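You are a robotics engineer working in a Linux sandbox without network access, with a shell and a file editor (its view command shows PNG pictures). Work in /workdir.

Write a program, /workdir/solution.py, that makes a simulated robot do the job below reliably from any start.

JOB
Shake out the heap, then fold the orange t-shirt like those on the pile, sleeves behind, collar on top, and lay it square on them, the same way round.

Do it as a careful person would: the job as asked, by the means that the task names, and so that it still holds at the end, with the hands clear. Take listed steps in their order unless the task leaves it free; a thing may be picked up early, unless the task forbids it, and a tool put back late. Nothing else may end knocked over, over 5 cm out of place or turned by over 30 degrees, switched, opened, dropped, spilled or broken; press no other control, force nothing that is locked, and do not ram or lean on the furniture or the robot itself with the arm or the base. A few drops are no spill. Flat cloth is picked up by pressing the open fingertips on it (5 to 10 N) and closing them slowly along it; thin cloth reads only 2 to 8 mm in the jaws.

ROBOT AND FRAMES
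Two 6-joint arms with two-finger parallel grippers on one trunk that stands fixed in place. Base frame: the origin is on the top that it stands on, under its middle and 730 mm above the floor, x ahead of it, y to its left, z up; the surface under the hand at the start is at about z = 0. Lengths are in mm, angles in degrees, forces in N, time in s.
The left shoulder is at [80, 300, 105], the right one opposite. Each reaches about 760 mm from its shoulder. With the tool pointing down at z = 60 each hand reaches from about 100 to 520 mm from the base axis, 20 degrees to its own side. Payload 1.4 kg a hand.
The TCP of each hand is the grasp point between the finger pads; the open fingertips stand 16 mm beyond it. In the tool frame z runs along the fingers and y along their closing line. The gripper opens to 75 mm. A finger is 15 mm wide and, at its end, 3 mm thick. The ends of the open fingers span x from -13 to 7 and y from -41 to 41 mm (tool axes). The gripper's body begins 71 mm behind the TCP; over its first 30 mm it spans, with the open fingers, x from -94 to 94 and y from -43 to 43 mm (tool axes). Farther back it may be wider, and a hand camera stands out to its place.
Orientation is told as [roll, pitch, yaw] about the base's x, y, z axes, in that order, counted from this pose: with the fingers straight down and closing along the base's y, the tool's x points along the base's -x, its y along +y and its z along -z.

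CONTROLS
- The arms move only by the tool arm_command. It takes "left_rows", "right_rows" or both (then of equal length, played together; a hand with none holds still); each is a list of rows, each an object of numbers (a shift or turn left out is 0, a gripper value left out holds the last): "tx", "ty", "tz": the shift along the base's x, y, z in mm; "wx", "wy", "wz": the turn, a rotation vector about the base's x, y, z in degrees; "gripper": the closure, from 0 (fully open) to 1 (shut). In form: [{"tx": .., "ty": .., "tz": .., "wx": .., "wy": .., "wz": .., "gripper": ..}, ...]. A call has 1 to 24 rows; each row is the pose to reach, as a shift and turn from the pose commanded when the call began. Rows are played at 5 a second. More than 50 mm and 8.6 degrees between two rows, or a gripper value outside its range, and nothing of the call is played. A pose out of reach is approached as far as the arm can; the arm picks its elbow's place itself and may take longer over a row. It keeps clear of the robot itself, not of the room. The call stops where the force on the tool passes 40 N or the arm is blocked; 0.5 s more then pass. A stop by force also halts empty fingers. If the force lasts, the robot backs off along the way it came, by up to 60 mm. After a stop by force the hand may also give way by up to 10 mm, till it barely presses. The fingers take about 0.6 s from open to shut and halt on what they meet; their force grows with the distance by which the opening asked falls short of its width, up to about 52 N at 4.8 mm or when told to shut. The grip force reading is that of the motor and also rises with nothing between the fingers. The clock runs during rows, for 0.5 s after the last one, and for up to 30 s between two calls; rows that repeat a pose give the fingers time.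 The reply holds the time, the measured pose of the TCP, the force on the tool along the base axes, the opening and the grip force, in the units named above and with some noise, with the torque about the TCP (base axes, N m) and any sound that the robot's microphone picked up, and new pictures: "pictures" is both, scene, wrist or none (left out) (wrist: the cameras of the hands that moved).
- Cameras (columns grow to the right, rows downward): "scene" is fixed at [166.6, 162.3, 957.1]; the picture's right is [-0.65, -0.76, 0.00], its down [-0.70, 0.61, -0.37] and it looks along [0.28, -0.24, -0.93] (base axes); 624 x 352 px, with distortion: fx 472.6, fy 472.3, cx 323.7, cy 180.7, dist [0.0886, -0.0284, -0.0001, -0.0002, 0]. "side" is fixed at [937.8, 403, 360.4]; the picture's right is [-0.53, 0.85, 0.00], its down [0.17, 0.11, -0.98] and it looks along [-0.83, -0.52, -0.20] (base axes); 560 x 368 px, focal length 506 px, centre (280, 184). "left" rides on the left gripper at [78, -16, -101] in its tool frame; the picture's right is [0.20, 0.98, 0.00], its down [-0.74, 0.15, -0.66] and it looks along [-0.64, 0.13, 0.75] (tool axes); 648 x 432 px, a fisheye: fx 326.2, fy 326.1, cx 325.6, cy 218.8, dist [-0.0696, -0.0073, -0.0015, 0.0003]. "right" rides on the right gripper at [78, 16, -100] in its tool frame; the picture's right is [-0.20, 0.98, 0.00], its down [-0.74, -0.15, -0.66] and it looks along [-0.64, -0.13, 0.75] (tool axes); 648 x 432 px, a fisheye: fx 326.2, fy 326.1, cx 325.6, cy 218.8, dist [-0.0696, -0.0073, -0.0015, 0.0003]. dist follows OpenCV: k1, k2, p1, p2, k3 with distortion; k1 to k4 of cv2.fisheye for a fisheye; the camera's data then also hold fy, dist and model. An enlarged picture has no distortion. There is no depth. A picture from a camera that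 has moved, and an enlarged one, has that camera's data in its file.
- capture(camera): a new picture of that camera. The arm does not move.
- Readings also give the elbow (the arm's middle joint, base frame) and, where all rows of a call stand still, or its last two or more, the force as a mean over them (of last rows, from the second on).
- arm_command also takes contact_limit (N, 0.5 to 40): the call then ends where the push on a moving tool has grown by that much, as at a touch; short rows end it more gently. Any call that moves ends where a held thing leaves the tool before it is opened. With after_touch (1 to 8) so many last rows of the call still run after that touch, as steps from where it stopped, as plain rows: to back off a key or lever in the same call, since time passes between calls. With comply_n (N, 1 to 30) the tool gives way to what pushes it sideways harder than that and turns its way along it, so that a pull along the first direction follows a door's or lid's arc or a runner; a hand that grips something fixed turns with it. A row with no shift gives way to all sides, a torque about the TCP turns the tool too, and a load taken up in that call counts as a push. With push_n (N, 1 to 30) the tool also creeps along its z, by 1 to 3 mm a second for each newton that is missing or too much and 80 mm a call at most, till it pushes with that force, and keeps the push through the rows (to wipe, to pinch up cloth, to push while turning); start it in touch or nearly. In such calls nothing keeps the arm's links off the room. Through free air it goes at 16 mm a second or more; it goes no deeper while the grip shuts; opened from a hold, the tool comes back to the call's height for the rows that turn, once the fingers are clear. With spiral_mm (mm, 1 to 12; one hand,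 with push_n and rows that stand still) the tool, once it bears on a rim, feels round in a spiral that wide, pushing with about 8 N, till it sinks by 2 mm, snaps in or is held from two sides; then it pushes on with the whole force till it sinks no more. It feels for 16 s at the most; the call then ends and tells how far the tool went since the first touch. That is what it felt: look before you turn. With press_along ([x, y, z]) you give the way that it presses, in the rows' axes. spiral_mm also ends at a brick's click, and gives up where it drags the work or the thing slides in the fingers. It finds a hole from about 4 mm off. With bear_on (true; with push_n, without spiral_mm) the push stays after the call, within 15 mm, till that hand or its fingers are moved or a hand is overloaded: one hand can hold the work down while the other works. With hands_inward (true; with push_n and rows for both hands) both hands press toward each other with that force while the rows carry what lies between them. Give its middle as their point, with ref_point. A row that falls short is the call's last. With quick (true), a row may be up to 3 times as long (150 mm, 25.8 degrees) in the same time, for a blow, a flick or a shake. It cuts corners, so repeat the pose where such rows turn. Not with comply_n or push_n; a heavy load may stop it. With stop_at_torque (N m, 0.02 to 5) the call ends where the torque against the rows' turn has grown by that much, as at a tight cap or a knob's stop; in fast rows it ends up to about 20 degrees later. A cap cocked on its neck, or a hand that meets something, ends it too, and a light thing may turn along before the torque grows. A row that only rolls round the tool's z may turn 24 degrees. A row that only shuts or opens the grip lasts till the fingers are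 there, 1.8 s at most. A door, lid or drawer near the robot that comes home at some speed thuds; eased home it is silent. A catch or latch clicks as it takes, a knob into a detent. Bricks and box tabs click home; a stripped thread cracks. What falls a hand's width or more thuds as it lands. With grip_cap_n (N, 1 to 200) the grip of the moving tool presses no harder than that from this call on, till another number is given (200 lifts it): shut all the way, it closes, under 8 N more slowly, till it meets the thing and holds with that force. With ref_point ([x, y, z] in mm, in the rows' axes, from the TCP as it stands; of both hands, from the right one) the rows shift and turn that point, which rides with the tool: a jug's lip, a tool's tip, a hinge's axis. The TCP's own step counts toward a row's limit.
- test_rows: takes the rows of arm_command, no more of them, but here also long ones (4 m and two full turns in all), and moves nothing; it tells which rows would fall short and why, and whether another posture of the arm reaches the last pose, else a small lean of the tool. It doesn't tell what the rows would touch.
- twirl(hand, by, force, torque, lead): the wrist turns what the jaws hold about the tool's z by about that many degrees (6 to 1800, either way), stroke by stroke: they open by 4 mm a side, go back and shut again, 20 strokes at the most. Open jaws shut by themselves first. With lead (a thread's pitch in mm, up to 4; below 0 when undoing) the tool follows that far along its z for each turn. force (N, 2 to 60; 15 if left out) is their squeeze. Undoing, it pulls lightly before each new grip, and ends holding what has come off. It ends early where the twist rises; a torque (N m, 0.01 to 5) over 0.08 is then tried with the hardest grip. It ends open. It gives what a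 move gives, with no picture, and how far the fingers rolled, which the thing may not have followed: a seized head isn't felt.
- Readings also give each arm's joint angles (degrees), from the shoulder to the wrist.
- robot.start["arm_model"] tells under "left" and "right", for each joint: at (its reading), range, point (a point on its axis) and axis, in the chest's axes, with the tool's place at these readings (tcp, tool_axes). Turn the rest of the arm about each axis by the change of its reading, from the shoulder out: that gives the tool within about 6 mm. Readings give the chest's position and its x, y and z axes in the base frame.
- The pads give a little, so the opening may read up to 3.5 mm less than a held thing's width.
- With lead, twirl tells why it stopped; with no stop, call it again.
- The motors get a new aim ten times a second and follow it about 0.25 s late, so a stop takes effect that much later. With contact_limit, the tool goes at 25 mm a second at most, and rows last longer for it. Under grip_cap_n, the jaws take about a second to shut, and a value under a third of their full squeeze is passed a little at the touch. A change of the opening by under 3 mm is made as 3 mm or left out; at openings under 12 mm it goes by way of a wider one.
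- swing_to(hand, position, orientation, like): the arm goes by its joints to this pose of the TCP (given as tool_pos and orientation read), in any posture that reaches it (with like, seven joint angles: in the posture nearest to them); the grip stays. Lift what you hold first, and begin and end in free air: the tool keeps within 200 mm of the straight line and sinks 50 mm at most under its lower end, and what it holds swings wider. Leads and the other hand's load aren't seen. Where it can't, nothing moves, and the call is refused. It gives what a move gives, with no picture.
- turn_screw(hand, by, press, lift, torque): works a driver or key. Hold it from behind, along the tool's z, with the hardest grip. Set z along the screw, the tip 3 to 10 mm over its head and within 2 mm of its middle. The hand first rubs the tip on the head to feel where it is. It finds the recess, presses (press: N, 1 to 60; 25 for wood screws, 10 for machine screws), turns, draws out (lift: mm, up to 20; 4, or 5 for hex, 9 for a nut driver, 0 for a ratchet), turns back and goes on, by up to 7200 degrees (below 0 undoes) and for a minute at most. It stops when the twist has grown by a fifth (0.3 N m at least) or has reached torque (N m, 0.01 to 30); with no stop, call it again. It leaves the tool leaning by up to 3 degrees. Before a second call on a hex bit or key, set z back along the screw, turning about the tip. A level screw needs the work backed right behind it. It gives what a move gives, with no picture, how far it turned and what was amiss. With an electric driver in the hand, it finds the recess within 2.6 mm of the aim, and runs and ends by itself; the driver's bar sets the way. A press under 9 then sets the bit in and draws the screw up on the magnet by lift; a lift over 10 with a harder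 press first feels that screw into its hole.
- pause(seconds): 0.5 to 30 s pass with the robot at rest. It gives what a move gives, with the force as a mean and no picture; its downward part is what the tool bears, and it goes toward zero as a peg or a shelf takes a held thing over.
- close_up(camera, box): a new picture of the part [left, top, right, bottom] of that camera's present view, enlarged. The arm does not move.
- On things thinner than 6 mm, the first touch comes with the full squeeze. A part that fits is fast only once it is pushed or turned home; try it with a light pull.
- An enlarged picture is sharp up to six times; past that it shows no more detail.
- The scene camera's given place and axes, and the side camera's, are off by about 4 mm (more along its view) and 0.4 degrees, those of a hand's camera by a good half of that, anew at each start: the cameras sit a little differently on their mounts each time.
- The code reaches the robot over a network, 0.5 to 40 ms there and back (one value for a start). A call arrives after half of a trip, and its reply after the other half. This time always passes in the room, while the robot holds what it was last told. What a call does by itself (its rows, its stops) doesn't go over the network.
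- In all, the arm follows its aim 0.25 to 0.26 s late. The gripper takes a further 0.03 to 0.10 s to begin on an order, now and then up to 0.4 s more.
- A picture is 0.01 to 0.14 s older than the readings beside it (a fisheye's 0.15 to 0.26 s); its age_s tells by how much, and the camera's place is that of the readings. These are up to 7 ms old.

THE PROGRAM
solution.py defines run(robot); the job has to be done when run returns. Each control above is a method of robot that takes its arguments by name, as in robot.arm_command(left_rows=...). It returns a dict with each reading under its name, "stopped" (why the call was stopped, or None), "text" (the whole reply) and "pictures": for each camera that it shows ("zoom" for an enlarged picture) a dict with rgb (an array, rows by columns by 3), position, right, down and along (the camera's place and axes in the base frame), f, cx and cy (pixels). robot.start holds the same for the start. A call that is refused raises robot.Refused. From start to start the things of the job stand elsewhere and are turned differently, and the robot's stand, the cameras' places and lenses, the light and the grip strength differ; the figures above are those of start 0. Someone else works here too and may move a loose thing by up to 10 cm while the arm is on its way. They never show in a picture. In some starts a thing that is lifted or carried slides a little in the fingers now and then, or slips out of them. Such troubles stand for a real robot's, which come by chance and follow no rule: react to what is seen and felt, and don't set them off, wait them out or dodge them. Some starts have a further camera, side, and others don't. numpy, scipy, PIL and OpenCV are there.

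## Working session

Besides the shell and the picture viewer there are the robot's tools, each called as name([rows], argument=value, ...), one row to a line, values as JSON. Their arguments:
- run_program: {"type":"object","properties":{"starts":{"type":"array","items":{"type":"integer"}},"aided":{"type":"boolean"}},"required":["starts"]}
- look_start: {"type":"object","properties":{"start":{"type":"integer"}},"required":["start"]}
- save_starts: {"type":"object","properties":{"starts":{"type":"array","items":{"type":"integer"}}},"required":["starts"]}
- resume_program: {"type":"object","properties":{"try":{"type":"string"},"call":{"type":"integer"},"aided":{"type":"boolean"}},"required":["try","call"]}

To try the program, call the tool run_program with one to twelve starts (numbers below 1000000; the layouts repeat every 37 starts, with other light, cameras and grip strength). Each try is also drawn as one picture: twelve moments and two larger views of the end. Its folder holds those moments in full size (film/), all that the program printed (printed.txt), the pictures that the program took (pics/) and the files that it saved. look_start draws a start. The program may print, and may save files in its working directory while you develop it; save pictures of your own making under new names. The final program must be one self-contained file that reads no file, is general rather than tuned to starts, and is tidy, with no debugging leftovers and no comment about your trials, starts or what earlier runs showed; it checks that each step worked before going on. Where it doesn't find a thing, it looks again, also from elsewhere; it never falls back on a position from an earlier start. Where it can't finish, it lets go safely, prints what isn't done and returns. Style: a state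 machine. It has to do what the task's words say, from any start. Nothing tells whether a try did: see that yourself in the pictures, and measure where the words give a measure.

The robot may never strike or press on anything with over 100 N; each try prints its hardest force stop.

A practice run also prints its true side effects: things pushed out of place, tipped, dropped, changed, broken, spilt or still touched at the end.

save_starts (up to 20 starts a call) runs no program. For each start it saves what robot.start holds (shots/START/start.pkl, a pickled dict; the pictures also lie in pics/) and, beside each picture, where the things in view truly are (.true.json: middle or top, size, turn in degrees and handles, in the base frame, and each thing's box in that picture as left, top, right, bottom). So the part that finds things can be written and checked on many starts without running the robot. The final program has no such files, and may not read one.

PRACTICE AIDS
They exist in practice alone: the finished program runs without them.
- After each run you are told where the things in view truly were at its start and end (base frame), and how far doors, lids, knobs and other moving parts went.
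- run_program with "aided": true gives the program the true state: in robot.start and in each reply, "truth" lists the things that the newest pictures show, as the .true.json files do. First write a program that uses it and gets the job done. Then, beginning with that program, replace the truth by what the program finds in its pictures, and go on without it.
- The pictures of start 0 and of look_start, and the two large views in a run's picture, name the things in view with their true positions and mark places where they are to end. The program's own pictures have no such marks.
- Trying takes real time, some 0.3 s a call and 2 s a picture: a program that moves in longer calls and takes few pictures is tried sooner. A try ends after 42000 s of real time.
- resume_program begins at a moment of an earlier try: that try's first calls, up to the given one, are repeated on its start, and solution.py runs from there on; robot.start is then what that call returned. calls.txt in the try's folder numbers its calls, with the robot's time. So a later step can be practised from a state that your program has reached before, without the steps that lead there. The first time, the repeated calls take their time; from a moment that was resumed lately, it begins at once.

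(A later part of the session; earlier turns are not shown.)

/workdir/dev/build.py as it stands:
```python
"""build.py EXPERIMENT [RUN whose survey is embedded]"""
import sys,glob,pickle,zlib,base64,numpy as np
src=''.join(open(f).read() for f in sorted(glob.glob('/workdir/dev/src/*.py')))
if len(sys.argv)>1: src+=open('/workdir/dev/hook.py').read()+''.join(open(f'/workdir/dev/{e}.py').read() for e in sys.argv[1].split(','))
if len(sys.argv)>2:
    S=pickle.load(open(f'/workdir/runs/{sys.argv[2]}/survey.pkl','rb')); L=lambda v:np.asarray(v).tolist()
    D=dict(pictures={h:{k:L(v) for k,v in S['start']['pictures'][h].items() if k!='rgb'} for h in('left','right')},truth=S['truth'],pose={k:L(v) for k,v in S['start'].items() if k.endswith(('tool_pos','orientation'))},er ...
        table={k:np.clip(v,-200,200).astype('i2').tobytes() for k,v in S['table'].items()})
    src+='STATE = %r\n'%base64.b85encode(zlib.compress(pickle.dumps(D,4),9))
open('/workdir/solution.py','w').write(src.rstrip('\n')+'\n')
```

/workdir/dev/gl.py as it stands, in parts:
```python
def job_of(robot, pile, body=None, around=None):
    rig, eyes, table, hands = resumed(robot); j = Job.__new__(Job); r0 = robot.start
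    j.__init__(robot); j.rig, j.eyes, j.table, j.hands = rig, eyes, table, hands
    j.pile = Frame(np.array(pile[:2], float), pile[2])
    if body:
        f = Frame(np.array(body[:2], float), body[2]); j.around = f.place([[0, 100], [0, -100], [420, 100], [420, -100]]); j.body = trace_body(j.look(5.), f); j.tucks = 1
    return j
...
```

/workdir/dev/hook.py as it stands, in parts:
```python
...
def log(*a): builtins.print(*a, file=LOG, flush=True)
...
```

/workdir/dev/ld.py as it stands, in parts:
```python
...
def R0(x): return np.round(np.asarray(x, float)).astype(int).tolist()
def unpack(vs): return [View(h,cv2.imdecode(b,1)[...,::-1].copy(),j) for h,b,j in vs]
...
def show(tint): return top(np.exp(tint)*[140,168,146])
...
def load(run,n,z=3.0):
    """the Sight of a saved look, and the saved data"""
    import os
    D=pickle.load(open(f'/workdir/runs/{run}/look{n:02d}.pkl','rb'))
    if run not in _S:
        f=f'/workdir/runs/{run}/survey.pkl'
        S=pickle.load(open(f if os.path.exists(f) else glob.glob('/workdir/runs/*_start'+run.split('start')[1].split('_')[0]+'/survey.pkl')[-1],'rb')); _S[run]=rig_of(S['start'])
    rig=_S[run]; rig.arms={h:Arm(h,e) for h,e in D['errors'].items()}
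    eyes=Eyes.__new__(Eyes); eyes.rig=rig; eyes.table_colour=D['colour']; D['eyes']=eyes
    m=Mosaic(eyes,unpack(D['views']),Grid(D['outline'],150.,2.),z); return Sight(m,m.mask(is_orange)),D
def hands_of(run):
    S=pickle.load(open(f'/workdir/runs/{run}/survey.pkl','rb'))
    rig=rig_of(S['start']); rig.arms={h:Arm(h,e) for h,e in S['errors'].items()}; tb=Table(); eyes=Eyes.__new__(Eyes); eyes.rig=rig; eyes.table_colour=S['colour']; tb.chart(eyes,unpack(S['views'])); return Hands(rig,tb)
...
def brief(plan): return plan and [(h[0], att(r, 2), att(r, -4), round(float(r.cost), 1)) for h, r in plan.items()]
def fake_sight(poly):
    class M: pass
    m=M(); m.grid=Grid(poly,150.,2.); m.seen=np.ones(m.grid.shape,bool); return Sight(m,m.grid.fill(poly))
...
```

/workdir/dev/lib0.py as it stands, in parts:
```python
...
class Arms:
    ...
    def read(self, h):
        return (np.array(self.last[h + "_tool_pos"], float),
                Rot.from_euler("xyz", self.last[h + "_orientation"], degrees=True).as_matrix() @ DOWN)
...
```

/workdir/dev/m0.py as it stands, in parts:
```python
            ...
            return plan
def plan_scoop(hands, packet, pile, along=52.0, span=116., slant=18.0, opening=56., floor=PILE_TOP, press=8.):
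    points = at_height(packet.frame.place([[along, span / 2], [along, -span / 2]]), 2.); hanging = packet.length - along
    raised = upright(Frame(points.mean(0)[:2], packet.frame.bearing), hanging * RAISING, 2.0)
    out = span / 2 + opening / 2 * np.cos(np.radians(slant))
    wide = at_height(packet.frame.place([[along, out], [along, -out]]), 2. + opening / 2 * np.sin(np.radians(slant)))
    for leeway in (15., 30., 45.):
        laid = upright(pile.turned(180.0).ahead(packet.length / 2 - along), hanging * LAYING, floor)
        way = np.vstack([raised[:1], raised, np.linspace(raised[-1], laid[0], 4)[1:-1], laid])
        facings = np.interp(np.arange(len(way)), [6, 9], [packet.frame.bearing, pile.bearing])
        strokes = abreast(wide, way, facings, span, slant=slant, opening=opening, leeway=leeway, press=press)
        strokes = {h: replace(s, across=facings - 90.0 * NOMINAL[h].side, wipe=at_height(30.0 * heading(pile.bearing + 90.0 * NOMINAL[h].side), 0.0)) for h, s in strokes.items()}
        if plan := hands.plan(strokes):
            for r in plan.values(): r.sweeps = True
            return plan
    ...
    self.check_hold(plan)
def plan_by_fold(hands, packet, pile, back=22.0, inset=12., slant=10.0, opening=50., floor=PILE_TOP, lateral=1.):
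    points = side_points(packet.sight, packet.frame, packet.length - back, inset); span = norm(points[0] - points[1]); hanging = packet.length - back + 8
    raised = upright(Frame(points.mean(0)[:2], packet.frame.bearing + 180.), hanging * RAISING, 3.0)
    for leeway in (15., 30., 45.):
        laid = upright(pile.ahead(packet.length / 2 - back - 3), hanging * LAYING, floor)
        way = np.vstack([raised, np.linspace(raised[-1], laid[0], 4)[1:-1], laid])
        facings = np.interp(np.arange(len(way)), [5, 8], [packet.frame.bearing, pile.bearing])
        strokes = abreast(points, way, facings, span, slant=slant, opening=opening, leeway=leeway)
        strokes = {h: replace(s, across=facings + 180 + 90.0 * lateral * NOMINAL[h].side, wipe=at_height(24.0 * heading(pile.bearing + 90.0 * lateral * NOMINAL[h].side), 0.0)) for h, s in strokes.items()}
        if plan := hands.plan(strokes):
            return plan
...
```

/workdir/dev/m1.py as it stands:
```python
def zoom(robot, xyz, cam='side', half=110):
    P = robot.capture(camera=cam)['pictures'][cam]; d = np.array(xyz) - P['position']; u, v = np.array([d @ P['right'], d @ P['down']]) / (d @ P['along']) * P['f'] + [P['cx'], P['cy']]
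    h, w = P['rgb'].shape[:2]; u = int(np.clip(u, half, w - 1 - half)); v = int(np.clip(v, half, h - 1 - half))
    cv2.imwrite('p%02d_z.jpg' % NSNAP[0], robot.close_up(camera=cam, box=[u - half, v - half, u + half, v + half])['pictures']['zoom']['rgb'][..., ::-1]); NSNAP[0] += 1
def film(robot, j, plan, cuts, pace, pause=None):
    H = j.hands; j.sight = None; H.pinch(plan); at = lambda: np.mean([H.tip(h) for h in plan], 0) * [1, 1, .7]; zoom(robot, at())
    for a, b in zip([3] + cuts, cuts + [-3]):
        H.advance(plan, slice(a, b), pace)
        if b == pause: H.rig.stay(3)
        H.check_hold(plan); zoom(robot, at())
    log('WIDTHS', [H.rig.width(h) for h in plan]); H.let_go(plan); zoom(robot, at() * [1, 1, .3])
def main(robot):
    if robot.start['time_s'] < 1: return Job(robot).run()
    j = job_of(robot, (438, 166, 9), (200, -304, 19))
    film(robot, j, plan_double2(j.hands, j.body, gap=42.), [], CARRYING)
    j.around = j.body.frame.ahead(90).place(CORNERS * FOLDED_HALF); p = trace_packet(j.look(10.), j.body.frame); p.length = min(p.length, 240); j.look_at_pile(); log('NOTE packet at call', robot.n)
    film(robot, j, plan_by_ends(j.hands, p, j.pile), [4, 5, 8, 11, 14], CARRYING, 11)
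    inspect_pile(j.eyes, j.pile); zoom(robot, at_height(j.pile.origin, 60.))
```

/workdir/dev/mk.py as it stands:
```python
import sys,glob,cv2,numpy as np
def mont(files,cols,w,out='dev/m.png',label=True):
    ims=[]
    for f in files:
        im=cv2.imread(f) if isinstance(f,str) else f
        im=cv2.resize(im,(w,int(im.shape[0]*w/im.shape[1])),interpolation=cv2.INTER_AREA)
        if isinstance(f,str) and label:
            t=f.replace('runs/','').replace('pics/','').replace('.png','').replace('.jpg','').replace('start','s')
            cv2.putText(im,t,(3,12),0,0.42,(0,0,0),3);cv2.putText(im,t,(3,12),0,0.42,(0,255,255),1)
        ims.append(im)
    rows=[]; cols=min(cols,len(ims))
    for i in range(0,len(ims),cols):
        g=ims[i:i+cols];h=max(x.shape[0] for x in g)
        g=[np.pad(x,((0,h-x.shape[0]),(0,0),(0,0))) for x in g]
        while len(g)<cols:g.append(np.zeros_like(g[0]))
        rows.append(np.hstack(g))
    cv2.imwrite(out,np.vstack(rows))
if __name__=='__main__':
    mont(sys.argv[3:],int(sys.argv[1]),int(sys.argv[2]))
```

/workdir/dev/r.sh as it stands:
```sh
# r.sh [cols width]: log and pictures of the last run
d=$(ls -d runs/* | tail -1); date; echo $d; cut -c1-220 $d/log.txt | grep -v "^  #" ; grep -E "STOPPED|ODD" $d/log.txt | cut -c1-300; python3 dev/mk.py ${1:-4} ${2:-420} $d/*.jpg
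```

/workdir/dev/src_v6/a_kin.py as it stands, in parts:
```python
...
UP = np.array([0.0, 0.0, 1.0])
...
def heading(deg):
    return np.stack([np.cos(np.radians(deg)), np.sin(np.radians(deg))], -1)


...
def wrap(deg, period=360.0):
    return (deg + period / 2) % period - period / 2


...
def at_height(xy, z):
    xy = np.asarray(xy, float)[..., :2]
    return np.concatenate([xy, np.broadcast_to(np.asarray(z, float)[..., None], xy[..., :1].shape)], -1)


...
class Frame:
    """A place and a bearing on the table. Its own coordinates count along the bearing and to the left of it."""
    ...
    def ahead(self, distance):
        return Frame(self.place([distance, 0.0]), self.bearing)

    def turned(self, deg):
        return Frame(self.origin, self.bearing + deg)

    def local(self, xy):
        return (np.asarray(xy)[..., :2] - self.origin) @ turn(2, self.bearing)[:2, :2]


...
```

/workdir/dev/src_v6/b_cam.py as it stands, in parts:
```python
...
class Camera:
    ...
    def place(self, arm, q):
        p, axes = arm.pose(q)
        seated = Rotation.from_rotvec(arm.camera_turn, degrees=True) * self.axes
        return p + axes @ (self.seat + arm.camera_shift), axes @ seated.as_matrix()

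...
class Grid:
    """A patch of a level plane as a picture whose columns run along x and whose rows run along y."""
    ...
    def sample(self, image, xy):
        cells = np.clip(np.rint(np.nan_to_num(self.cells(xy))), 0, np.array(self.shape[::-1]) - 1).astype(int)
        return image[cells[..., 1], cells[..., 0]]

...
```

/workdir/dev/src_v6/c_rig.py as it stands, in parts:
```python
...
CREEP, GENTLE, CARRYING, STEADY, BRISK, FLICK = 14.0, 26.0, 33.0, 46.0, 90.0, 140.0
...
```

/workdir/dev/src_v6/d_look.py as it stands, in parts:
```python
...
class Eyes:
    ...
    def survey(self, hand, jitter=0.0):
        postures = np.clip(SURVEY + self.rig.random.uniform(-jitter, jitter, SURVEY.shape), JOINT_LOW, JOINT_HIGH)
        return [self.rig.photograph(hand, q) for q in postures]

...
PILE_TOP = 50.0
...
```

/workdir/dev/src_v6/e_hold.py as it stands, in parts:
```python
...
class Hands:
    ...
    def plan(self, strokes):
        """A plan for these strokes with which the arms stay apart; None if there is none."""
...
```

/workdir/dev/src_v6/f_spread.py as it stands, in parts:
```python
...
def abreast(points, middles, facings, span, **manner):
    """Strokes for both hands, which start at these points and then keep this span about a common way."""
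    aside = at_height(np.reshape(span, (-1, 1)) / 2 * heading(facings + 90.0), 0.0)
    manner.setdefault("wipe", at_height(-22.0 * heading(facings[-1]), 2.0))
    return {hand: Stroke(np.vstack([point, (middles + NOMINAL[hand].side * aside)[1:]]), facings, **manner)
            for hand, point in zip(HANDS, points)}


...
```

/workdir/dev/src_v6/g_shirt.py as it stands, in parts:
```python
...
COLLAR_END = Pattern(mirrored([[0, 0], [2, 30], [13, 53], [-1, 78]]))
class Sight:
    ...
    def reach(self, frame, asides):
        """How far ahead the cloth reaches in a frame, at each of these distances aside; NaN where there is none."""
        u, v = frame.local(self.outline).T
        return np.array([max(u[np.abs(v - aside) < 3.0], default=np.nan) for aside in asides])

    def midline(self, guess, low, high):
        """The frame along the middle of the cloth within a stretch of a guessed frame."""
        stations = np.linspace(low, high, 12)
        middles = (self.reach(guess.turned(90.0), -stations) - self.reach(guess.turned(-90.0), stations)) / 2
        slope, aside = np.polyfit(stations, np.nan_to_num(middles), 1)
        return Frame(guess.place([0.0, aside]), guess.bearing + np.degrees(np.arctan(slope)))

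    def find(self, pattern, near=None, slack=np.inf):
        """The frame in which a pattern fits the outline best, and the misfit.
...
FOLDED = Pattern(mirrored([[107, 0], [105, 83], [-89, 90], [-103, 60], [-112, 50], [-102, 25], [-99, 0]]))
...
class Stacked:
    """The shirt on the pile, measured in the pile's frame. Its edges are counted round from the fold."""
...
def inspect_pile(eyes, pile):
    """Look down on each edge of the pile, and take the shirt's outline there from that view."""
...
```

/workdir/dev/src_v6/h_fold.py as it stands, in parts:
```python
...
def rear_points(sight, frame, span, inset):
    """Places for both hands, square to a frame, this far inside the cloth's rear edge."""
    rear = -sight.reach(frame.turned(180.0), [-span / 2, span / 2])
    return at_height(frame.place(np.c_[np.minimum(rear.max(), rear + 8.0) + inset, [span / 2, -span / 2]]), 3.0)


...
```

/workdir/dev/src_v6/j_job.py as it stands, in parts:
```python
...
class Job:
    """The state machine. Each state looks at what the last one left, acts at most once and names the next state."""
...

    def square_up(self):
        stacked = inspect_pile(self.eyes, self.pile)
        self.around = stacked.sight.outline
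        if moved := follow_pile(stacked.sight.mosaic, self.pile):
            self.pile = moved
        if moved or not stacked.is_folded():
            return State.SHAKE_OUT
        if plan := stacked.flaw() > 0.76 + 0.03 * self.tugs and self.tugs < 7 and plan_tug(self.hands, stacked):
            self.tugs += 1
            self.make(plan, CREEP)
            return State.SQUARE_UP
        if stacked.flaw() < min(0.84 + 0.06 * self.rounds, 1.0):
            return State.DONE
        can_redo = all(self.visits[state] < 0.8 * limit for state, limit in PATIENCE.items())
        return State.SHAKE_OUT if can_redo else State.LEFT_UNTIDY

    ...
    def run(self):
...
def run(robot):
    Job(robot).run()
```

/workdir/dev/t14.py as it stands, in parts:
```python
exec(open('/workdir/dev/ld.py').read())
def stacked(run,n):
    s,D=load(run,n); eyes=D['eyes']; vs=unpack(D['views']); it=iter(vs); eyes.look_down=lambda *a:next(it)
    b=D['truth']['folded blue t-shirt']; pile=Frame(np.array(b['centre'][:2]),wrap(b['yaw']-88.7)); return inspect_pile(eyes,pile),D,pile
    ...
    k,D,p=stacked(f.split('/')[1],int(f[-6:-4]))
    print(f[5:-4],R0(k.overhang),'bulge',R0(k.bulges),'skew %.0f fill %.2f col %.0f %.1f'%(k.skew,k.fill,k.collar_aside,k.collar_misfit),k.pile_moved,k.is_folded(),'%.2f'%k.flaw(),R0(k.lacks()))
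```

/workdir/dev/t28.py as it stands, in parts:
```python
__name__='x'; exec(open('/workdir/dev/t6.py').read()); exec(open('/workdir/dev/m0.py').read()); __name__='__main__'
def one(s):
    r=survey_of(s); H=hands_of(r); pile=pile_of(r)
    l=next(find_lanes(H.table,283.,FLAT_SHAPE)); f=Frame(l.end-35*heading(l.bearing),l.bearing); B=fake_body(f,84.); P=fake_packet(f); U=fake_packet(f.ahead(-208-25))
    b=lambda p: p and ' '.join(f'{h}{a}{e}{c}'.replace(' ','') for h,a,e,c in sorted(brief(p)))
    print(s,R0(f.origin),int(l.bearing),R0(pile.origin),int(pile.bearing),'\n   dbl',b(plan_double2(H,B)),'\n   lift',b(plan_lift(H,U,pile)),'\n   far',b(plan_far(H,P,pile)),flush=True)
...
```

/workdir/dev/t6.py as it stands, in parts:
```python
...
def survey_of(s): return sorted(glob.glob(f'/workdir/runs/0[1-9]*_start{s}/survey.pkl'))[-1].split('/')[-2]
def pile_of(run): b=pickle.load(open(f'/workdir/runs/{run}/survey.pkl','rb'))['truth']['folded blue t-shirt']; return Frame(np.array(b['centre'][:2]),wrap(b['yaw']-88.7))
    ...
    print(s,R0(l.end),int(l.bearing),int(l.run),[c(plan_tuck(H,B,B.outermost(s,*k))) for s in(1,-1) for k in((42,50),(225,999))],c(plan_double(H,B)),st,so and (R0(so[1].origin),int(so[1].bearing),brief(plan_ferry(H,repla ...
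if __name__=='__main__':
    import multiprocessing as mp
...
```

View /workdir/dev/m.png

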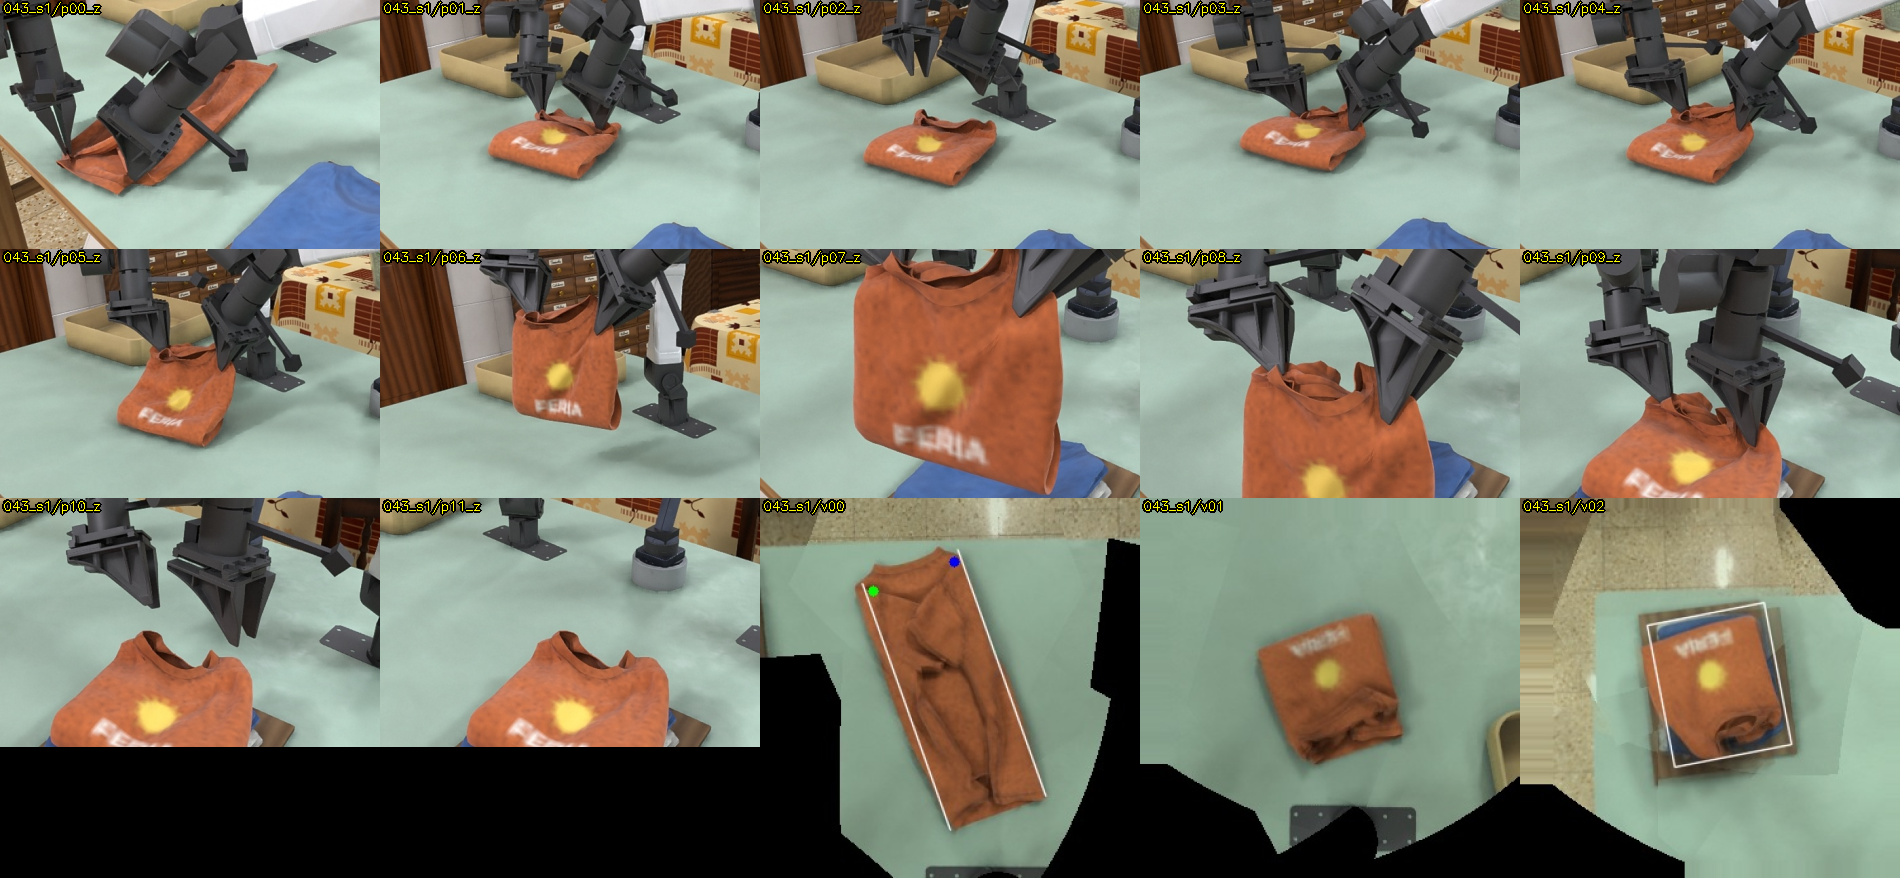

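```bash
cd /workdir && grep -H "> SQUARE_UP" runs/037_*/log.txt | cut -c1-120; ls runs/037_*/p00_side.jpg; cat >> dev/m0.py <<'E'
def plan_relay(hands, stacked, span=118., inset=20., opening=38., top=185., slant=0.):
    pile = stacked.pile; collar = stacked.sight.find(COLLAR_END, pile.turned(180.).ahead(100.0))[0].turned(180.)
    points = rear_points(stacked.sight, collar, span, inset) + PILE_TOP * UP
    here = pile.local(points.mean(0)); end = np.array([-108. + inset, 0.])
    a = np.radians([0, 18, 36, 54, 72, 86]); up = np.c_[1 - np.cos(a), np.sin(a)] / [1 - np.cos(a[-1]), np.sin(a[-1])]
    apex = np.array([85., 0.])
    way = np.vstack([at_height(pile.place(here + np.outer(up[:, 0], apex - here)), PILE_TOP + 3 + top * up[:, 1]), at_height(pile.place(end + np.outer(up[:, 0], apex - end)), PILE_TOP + 22 + (top - 19) * up[:, 1])[-2::-1]])
    facings = np.interp(np.arange(len(way)), [0, 5], [pile.bearing + wrap(collar.bearing - pile.bearing), pile.bearing])
    for leeway in (15., 30., 45.):
        if plan := hands.plan(abreast(points, way, facings, span, slant=np.linspace(slant, 30., len(way)), opening=opening, leeway=leeway, wipe=at_height(-30.0 * heading(pile.bearing), 0.0))):
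            return plan
E
python3 - <<'E'
s=open('/workdir/dev/m1.py').read(); s=s[:s.index('def main')]; open('/workdir/dev/m1.py','w').write(s)
open('/workdir/dev/m2.py','w').write('''
def main(robot):
    if robot.start['time_s'] < 1: return Job(robot).run()
    j = job_of(robot, (438, 165, 10))
    k = inspect_pile(j.eyes, j.pile); zoom(robot, at_height(j.pile.origin, 60.))
    film(robot, j, plan_relay(j.hands, k), [5, 8, 11], CARRYING, 8)
    inspect_pile(j.eyes, j.pile); zoom(robot, at_height(j.pile.origin, 60.))
''')
E
cat > dev/t29.py <<'E'
__name__='x'; exec(open('/workdir/dev/t6.py').read()); exec(open('/workdir/dev/m0.py').read()); __name__='__main__'
def one(s):
    r=survey_of(s); H=hands_of(r); pile=pile_of(r)
    b=lambda p: p and ' '.join(f'{h}{a}{e}{c}'.replace(' ','') for h,a,e,c in sorted(brief(p)))
    k=Stacked(fake_sight(pile.place(FOLDED.points[:60])),pile)
    print(s,R0(pile.origin),int(pile.bearing),b(plan_relay(H,k)),flush=True)
import multiprocessing as mp
with mp.Pool(2) as p: p.map(one,[int(a) for a in sys.argv[1:]] or range(37),1)
E
python3 dev/t29.py | sort -n; python3 dev/build.py trace,gl,x1,m0,m1,m2 037_start1
```

```text
runs/037_start1/log.txt:STATE stack -> SQUARE_UP call 225 t 383 real 2338 cpu 1.9
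runs/037_start10/log.txt:STATE stack -> SQUARE_UP call 196 t 311 real 1735 cpu 1.7
runs/037_start10/log.txt:STATE stack -> SQUARE_UP call 508 t 914 real 5116 cpu 1.7
runs/037_start17/log.txt:STATE ferry -> SQUARE_UP call 531 t 1031 real 5597 cpu 1.6
runs/037_start2/log.txt:STATE stack -> SQUARE_UP call 279 t 498 real 3267 cpu 2.1
runs/037_start22/log.txt:STATE stack -> SQUARE_UP call 246 t 428 real 2673 cpu 2.3
runs/037_start22/log.txt:STATE stack -> SQUARE_UP call 503 t 950 real 5159 cpu 1.6
runs/037_start23/log.txt:STATE stack -> SQUARE_UP call 370 t 672 real 3633 cpu 1.7
runs/037_start3/log.txt:STATE stack -> SQUARE_UP call 413 t 786 real 4896 cpu 1.9
runs/037_start30/log.txt:STATE ferry -> SQUARE_UP call 233 t 408 real 2657 cpu 1.8
runs/037_start5/log.txt:STATE stack -> SQUARE_UP call 257 t 434 real 2482 cpu 1.7
runs/037_start8/log.txt:STATE stack -> SQUARE_UP call 251 t 439 real 2770 cpu 1.5
runs/037_start8/log.txt:STATE stack -> SQUARE_UP call 575 t 1046 real 5349 cpu 1.7
runs/037_start9/log.txt:STATE stack -> SQUARE_UP call 211 t 355 real 2224 cpu 1.9
runs/037_start9/log.txt:STATE stack -> SQUARE_UP call 464 t 866 real 4951 cpu 2.0
runs/037_start1/p00_side.jpg
runs/037_start10/p00_side.jpg
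runs/037_start2/p00_side.jpg
runs/037_start22/p00_side.jpg
runs/037_start23/p00_side.jpg
runs/037_start3/p00_side.jpg
runs/037_start30/p00_side.jpg
runs/037_start5/p00_side.jpg
runs/037_start8/p00_side.jpg
runs/037_start9/p00_side.jpgTraceback (most recent call last):
  File "/workdir/dev/t29.py", line 1, in <module>
    __name__='x'; exec(open('/workdir/dev/t6.py').read()); exec(open('/workdir/dev/m0.py').read()); __name__='__main__'
                                                           ~~~~^^^^^^^^^^^^^^^^^^^^^^^^^^^^^^^^^^^
  File "<string>", line 54, in <module>
NameError: name 'wrapped' is not defined
```

```bash
cd /workdir && python3 - <<'E'
s=open('dev/m0.py').read(); a=s.index('def plan_scoop'); b=s.index('def plan_by_fold'); open('dev/m0.py','w').write(s[:a]+s[b:])
E
python3 dev/t29.py | sort -n; python3 dev/build.py trace,gl,x1,m0,m1,m2 037_start1
```

```text
0 [431, 169] 19 l(0,-10,0)(0,-10,0)1.0 r(0,30,0)(0,30,15)5.8
1 [438, 166] 9 l(0,-10,0)(0,-10,0)1.2 r(15,30,0)(15,30,15)5.4
2 [410, 173] 21 l(0,-10,0)(0,-10,0)1.3 r(0,40,0)(0,30,15)6.7
3 [471, 174] -23 l(15,20,0)(15,20,0)3.4 r(0,-30,0)(0,-20,0)5.1
4 [-118, 259] 93 None
5 [483, 217] 11 l(0,10,0)(0,30,0)3.3 r(-15,-30,0)(-15,-10,0)5.5
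6 [125, -533] 173 None
7 [372, 154] 1 l(15,40,0)(15,10,15)5.0 r(15,-10,0)(15,-10,0)3.4
8 [421, 155] 9 l(0,20,0)(0,10,15)2.3 r(0,-20,0)(0,0,-15)2.8
9 [343, 277] 1 l(0,10,0)(0,20,0)2.3 r(-15,-30,0)(-15,-20,15)6.1
10 [520, 101] 4 l(0,20,0)(0,20,0)2.2 r(0,-20,0)(0,-20,0)4.4
11 [400, 144] 0 l(15,20,0)(15,10,15)3.1 r(15,-20,0)(15,-10,0)3.3
12 [388, 208] 29 l(0,-20,0)(-30,-10,15)5.1 r(0,20,0)(0,10,0)3.3
13 [473, 203] -22 l(0,20,0)(0,20,0)3.1 r(0,-30,0)(0,-30,0)5.8
14 [412, 163] 21 l(15,-10,0)(15,-10,0)1.3 r(0,40,0)(0,30,15)6.7
15 [393, 203] 3 l(15,20,0)(15,10,15)4.1 r(0,-20,0)(0,-10,0)3.0
16 [345, 210] -8 l(15,20,0)(15,20,15)3.5 r(0,-20,0)(0,-20,0)4.2
17 [200, -555] -179 None
18 [334, 204] 10 l(0,20,0)(0,20,30)6.8 r(0,-20,0)(0,-10,0)3.6
19 [460, 240] -2 l(0,10,0)(0,20,0)2.3 r(-15,-30,0)(-15,-20,0)5.5
20 [402, 173] 7 l(0,20,0)(0,10,15)4.1 r(0,-20,0)(0,0,-15)2.6
21 [442, 193] 8 l(15,20,0)(15,10,15)3.1 r(0,-20,0)(0,0,-15)3.4
22 [405, 89] -29 l(15,20,0)(15,20,0)2.6 r(-15,-20,0)(-15,-20,0)2.6
23 [387, 140] 10 l(0,20,0)(0,10,30)4.8 r(0,-20,0)(0,0,0)2.1
24 [461, 231] 13 l(15,10,0)(15,20,15)3.2 r(-15,-30,0)(-15,-10,-15)5.6
25 [-148, 180] 148 None
26 [388, 196] 7 l(15,20,0)(15,10,15)3.0 r(0,-20,0)(0,-10,0)3.0
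27 [391, 245] -13 l(15,10,0)(15,10,0)1.9 r(-15,-30,0)(-15,-20,15)5.6
28 [370, 227] -11 l(15,20,0)(15,20,0)2.6 r(0,-20,0)(0,-20,0)4.4
29 [454, 267] -5 l(0,10,0)(0,10,0)1.3 r(-15,-40,0)(-15,-30,0)7.6
30 [-169, 159] 139 None
31 [430, 248] 2 l(0,10,0)(0,20,0)2.4 r(-15,-30,0)(-15,-20,0)5.4
32 [-63, 477] 58 None
33 [515, 145] -11 l(15,20,0)(15,0,15)2.8 r(0,-30,0)(0,-10,-15)4.3
34 [476, 175] -12 l(15,20,0)(15,10,15)3.3 r(0,-20,0)(0,-10,0)3.4
35 [326, 158] 25 l(0,-10,0)(0,0,0)2.2 r(0,40,0)(0,10,-30)6.8
36 [456, 201] 3 l(0,-20,0)(0,-20,0)2.1 r(15,20,0)(15,20,15)4.3
```

resume_program(try="037_start1", call=225, aided=true)

```text
start 1: the program ran to its end; ended at 407 s after 15 calls; force stops 0; side effects: feria tee is still touched; picture: runs/044_start1/film.png
truly, at the start (base frame, mm): orange t-shirt middle [347.0, -263.0, 32.0], its own corners (two of the hem, then the upper outer ends) [[359.0, -220.0, 2.0], [363.0, -282.0, 1.0], [366.0, -361.0, 1.0], [286.0, -239.0, 1.0]], the middle of its top edge [363.0, -294.0, 51.0], 19% lying open; folded blue t-shirt middle [438.0, 166.0, 39.0], turned 98.0 degrees; folded white t-shirt middle [436.0, 170.0, 18.0], turned 96.0 degrees; linen board middle [438.0, 171.0, 4.0], turned 97.0 degrees
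truly, at the end (base frame, mm): orange t-shirt middle [446.0, 156.0, 65.0], its own corners (two of the hem, then the upper outer ends) [[385.0, 110.0, 67.0], [388.0, 184.0, 56.0], [426.0, 100.0, 71.0], [413.0, 157.0, 64.0]], the middle of its top edge [334.0, 117.0, 43.0], 26% lying open; folded blue t-shirt middle [448.0, 166.0, 39.0], turned 96.0 degrees; folded white t-shirt middle [436.0, 170.0, 18.0], turned 95.0 degrees; linen board middle [438.0, 171.0, 4.0], turned 97.0 degrees
```

```bash
cd /workdir && sh dev/r.sh 5 380
```

```text
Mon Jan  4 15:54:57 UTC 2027
runs/044_start1
OVERHANG far,left,near,right [5, 3, 18, 15] b [3, 3, 7, 4] skew 7 fill 0.83 collar -29 4.2 flaw 1.17 True 92.0
LACKS [[3, 0], [0, -9], [-12, 0], [0, 28]] ([[-56, -49, 73], [-52, 28, 64], [-20, -61, 70], [-24, 0, 71]], [-112, -39])
LOOK 0 0 #10   call 10 area 42944 {'own_corners': [[391, 107, 73], [382, 184, 64], [429, 101, 70], [414, 161, 71]], 'neck': [334, 107, 51], 'top_z': 92, 'lies_open': 0.29}
PINCH [('r', (15, 20, 0), (15, 30, 15), 5.2), ('l', (0, -20, 0), (0, -10, 0), 1.8)]
Traceback (most recent call last):
  File "solution.py", line 1797, in run
    try: main(robot)
         ~~~~^^^^^^^
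  File "solution.py", line 1971, in main
    film(robot, j, plan_relay(j.hands, k), [5, 8, 11], CARRYING, 8)
    ~~~~^^^^^^^^^^^^^^^^^^^^^^^^^^^^^^^^^^^^^^^^^^^^^^^^^^^^^^^^^^^
  File "solution.py", line 1960, in film
    H = j.hands; j.sight = None; H.pinch(plan); at = lambda: np.mean([H.tip(h) for h in plan], 0) * [1, 1, .7]; zoom(robot, at())
                                 ~~~~~~~^^^^^^
  File "solution.py", line 1810, in new
    def new(*a, **k): return f(old, *a, **k)
                             ~^^^^^^^^^^^^^^
  File "solution.py", line 1829, in _
    flush_look([o.stroke.way[0] for o in plan.values()]); log('PINCH', brief(plan)); return old(self, plan, *a)
                                                                                            ~~~^^^^^^^^^^^^^^^^
  File "solution.py", line 845, in pinch
    self.check_hold(plan)
    ~~~~~~~~~~~~~~~^^^^^^
  File "solution.py", line 853, in check_hold
    raise Setback("a hand is empty")
<run_path>.Setback: a hand is empty
```

View /workdir/dev/m.png

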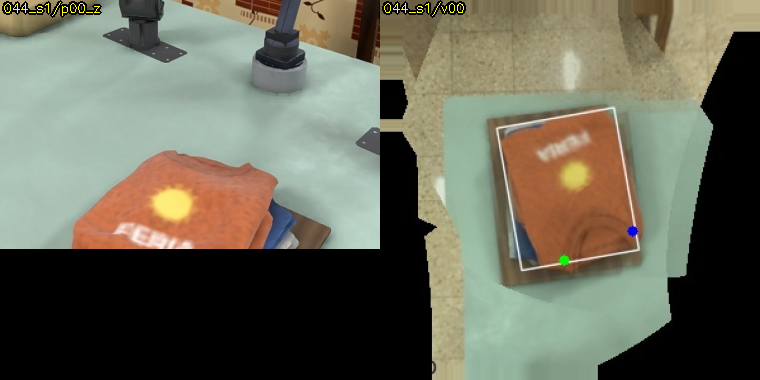

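```bash
cd /workdir && cat dev/t14.py; cat > dev/t30.py <<'E'
"""landings of runs, measured in the packet's own axes: t30.py RUNNO..."""
exec(open('/workdir/dev/ld.py').read())
def stacked_of(run,n):
    s,D=load(run,n,58.); b=D['truth'].get('folded blue t-shirt') if 'truth' in D else None
    b=b or pickle.load(open(f'/workdir/runs/{run}/survey.pkl','rb'))['truth']['folded blue t-shirt']
    pile=Frame(np.array(b['centre'][:2]),wrap(b['yaw']-90)); views=iter(unpack(D['views'])); e=D['eyes']; e.look_down=lambda *a: next(views)
    return inspect_pile(e,pile),D
def picture(k,text):
    g=Grid([[-150,-150],[150,150]],0.,1.); im=show(k.sight.grid.sample(k.sight.mosaic.tint,k.pile.place(g.points)))
    cv2.rectangle(im,(150-94,150-114),(150+94,150+114),(255,255,255),1); cv2.putText(im,text,(3,12),0,.45,(0,255,255),1); return im
if __name__=='__main__':
  F=[]
  for no in sys.argv[1:]:
    for f in sorted(glob.glob(f'/workdir/runs/{no}_*/log.txt')):
        run=f.split('/')[-2]; fl=None; L=open(f).read().split('\n')
        for i,l in enumerate(L):
            if l.startswith('PINCH'): pin=l
            if l.startswith('PACKET'): pk=l
            if '-> SQUARE_UP' in l: fl=(l.split()[1],pin,pk)
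            if fl and l.startswith('LOOK') and 'square_up' in l:
                try: k,D=stacked_of(run,int(l.split()[1]))
                except Exception as e: print(run,e); fl=None; continue
                f=k.sight.midline(k.pile,-70,80); loc=f.local(k.sight.outline); w=k.sight.reach(f.turned(90),[-80,0,70])+k.sight.reach(f.turned(-90),[80,0,-70])
                c,_=k.sight.find(COLLAR_END,k.pile.turned(180).ahead(100))
                print(run,fl[0],'pile',int(k.pile.bearing),'skew %.0f'%wrap(f.bearing-k.pile.bearing),'off',R0(k.pile.local(f.origin)[1]),'u',R0([loc[:,0].min(),loc[:,0].max()]),'w',R0(w),R0(np.ptp(loc[:,1])),'collar',R0(f.local(c.origin)[1]),'|',fl[2][7:-10],''.join(sorted(re.findall(r"'(\w', \(.*?\), \(.*?\))",fl[1]))).replace(' ','').replace("',",''))
                F.append(picture(k,run+fl[0][0])); fl=None
  mont(F,7,270)
E
python3 dev/t30.py 036 037
```

```text
exec(open('/workdir/dev/ld.py').read())
def stacked(run,n):
    s,D=load(run,n); eyes=D['eyes']; vs=unpack(D['views']); it=iter(vs); eyes.look_down=lambda *a:next(it)
    b=D['truth']['folded blue t-shirt']; pile=Frame(np.array(b['centre'][:2]),wrap(b['yaw']-88.7)); return inspect_pile(eyes,pile),D,pile
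if __name__=='__main__':
  for f in sorted(glob.glob('runs/0[2-9]*/look*.pkl')):
    D=pickle.load(open(f,'rb')); t=D['truth'].get('orange t-shirt')
    if len(D['views'])!=4 or not t or t['centre'][2]<50: continue
    k,D,p=stacked(f.split('/')[1],int(f[-6:-4]))
    print(f[5:-4],R0(k.overhang),'bulge',R0(k.bulges),'skew %.0f fill %.2f col %.0f %.1f'%(k.skew,k.fill,k.collar_aside,k.collar_misfit),k.pile_moved,k.is_folded(),'%.2f'%k.flaw(),R0(k.lacks()))
037_start1 stack pile 8 skew 9 off -9 u [-128, 120] w [187, 196, 178] 197 collar -14 | [373, -239] 20.8 [214, 187] l(15,-20,0),(15,-10,0)r(0,10,0),(15,0,30)
037_start10 stack pile 3 skew 3 off -3 u [-139, 100] w [155, 181, 207] 213 collar 17 | [406, -319] 21.7 [212, 179] l(0,-40,0),(0,-10,15)r(15,10,0),(15,20,30)
037_start10 stack pile 3 skew 2 off 1 u [-136, 99] w [159, 213, 249] 256 collar 34 | [385, -310] 27.0 [217, 175] l(0,-40,0),(0,-10,15)r(15,10,0),(15,20,30)
037_start17 ferry pile 179 skew 14 off -9 u [-120, 131] w [149, 134, 134] 152 collar -6 | [490, -103] 196.0 [229, 182] r(0,0,0),(15,0,0)
037_start2 stack pile 20 skew 2 off 0 u [-133, 116] w [163, 196, 203] 208 collar -18 | [369, -243] 9.3 [210, 171] l(0,-20,0),(0,-10,0)r(15,20,0),(15,20,30)
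037_start22 stack pile -31 skew -0 off 13 u [-92, 127] w [175, 215, 152] 226 collar -12 | [371, -283] 19.4 [198, 181] l(-15,-30,0),(-15,-10,15)r(30,10,0),(60,20,15)
037_start22 stack pile -31 skew 6 off 0 u [-115, 114] w [183, 218, 178] 225 collar -35 | [351, -282] 15.7 [207, 177] l(0,-30,0),(0,-10,15)r(30,10,0),(60,20,15)
037_start23 stack pile 9 skew 0 off 1 u [-131, 115] w [172, 199, 189] 212 collar -33 | [365, -260] 18.1 [208, 177] l(0,-30,0),(0,-10,0)r(15,10,0),(15,20,15)
037_start3 stack pile -25 skew -8 off 25 u [-113, 145] w [191, 195, 187] 205 collar -31 | [399, -272] 27.9 [219, 201] l(0,-30,0),(0,0,15)r(-30,-10,0),(-30,-40,0)
037_start30 ferry pile 138 skew 10 off -2 u [-97, 122] w [167, 176, 175] 184 collar 8 | [465, 14] 148.0 [215, 189] l(0,-10,0),(0,-10,0)
037_start5 stack pile 10 skew 7 off -10 u [-113, 113] w [194, 198, 181] 201 collar -2 | [401, -224] 22.8 [195, 192] l(0,-20,0),(0,-10,0)r(15,10,0),(15,10,45)
037_start8 stack pile 8 skew 2 off -2 u [-128, 116] w [163, 199, 214] 223 collar -10 | [355, -283] 7.1 [206, 183] l(0,-30,0),(0,0,0)r(15,10,0),(30,0,30)
037_start8 stack pile 7 skew 7 off -6 u [-126, 113] w [172, 193, 199] 203 collar -17 | [366, -250] 18.0 [211, 178] l(0,-20,0),(0,0,0)r(15,20,0),(30,0,30)
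037_start9 stack pile 0 skew -1 off -5 u [-133, 129] w [178, 192, 208] 210 collar -6 | [318, -83] -24.3 [205, 174] l(0,20,0),(0,0,-15)r(45,0,0),(45,10,30)
037_start9 stack pile -1 skew -6 off 10 u [-131, 122] w [182, 205, 186] 212 collar -3 | [305, -83] -25.7 [217, 180] l(-30,20,0),(-75,-10,0)r(0,-20,0),(0,-40,-15)
```

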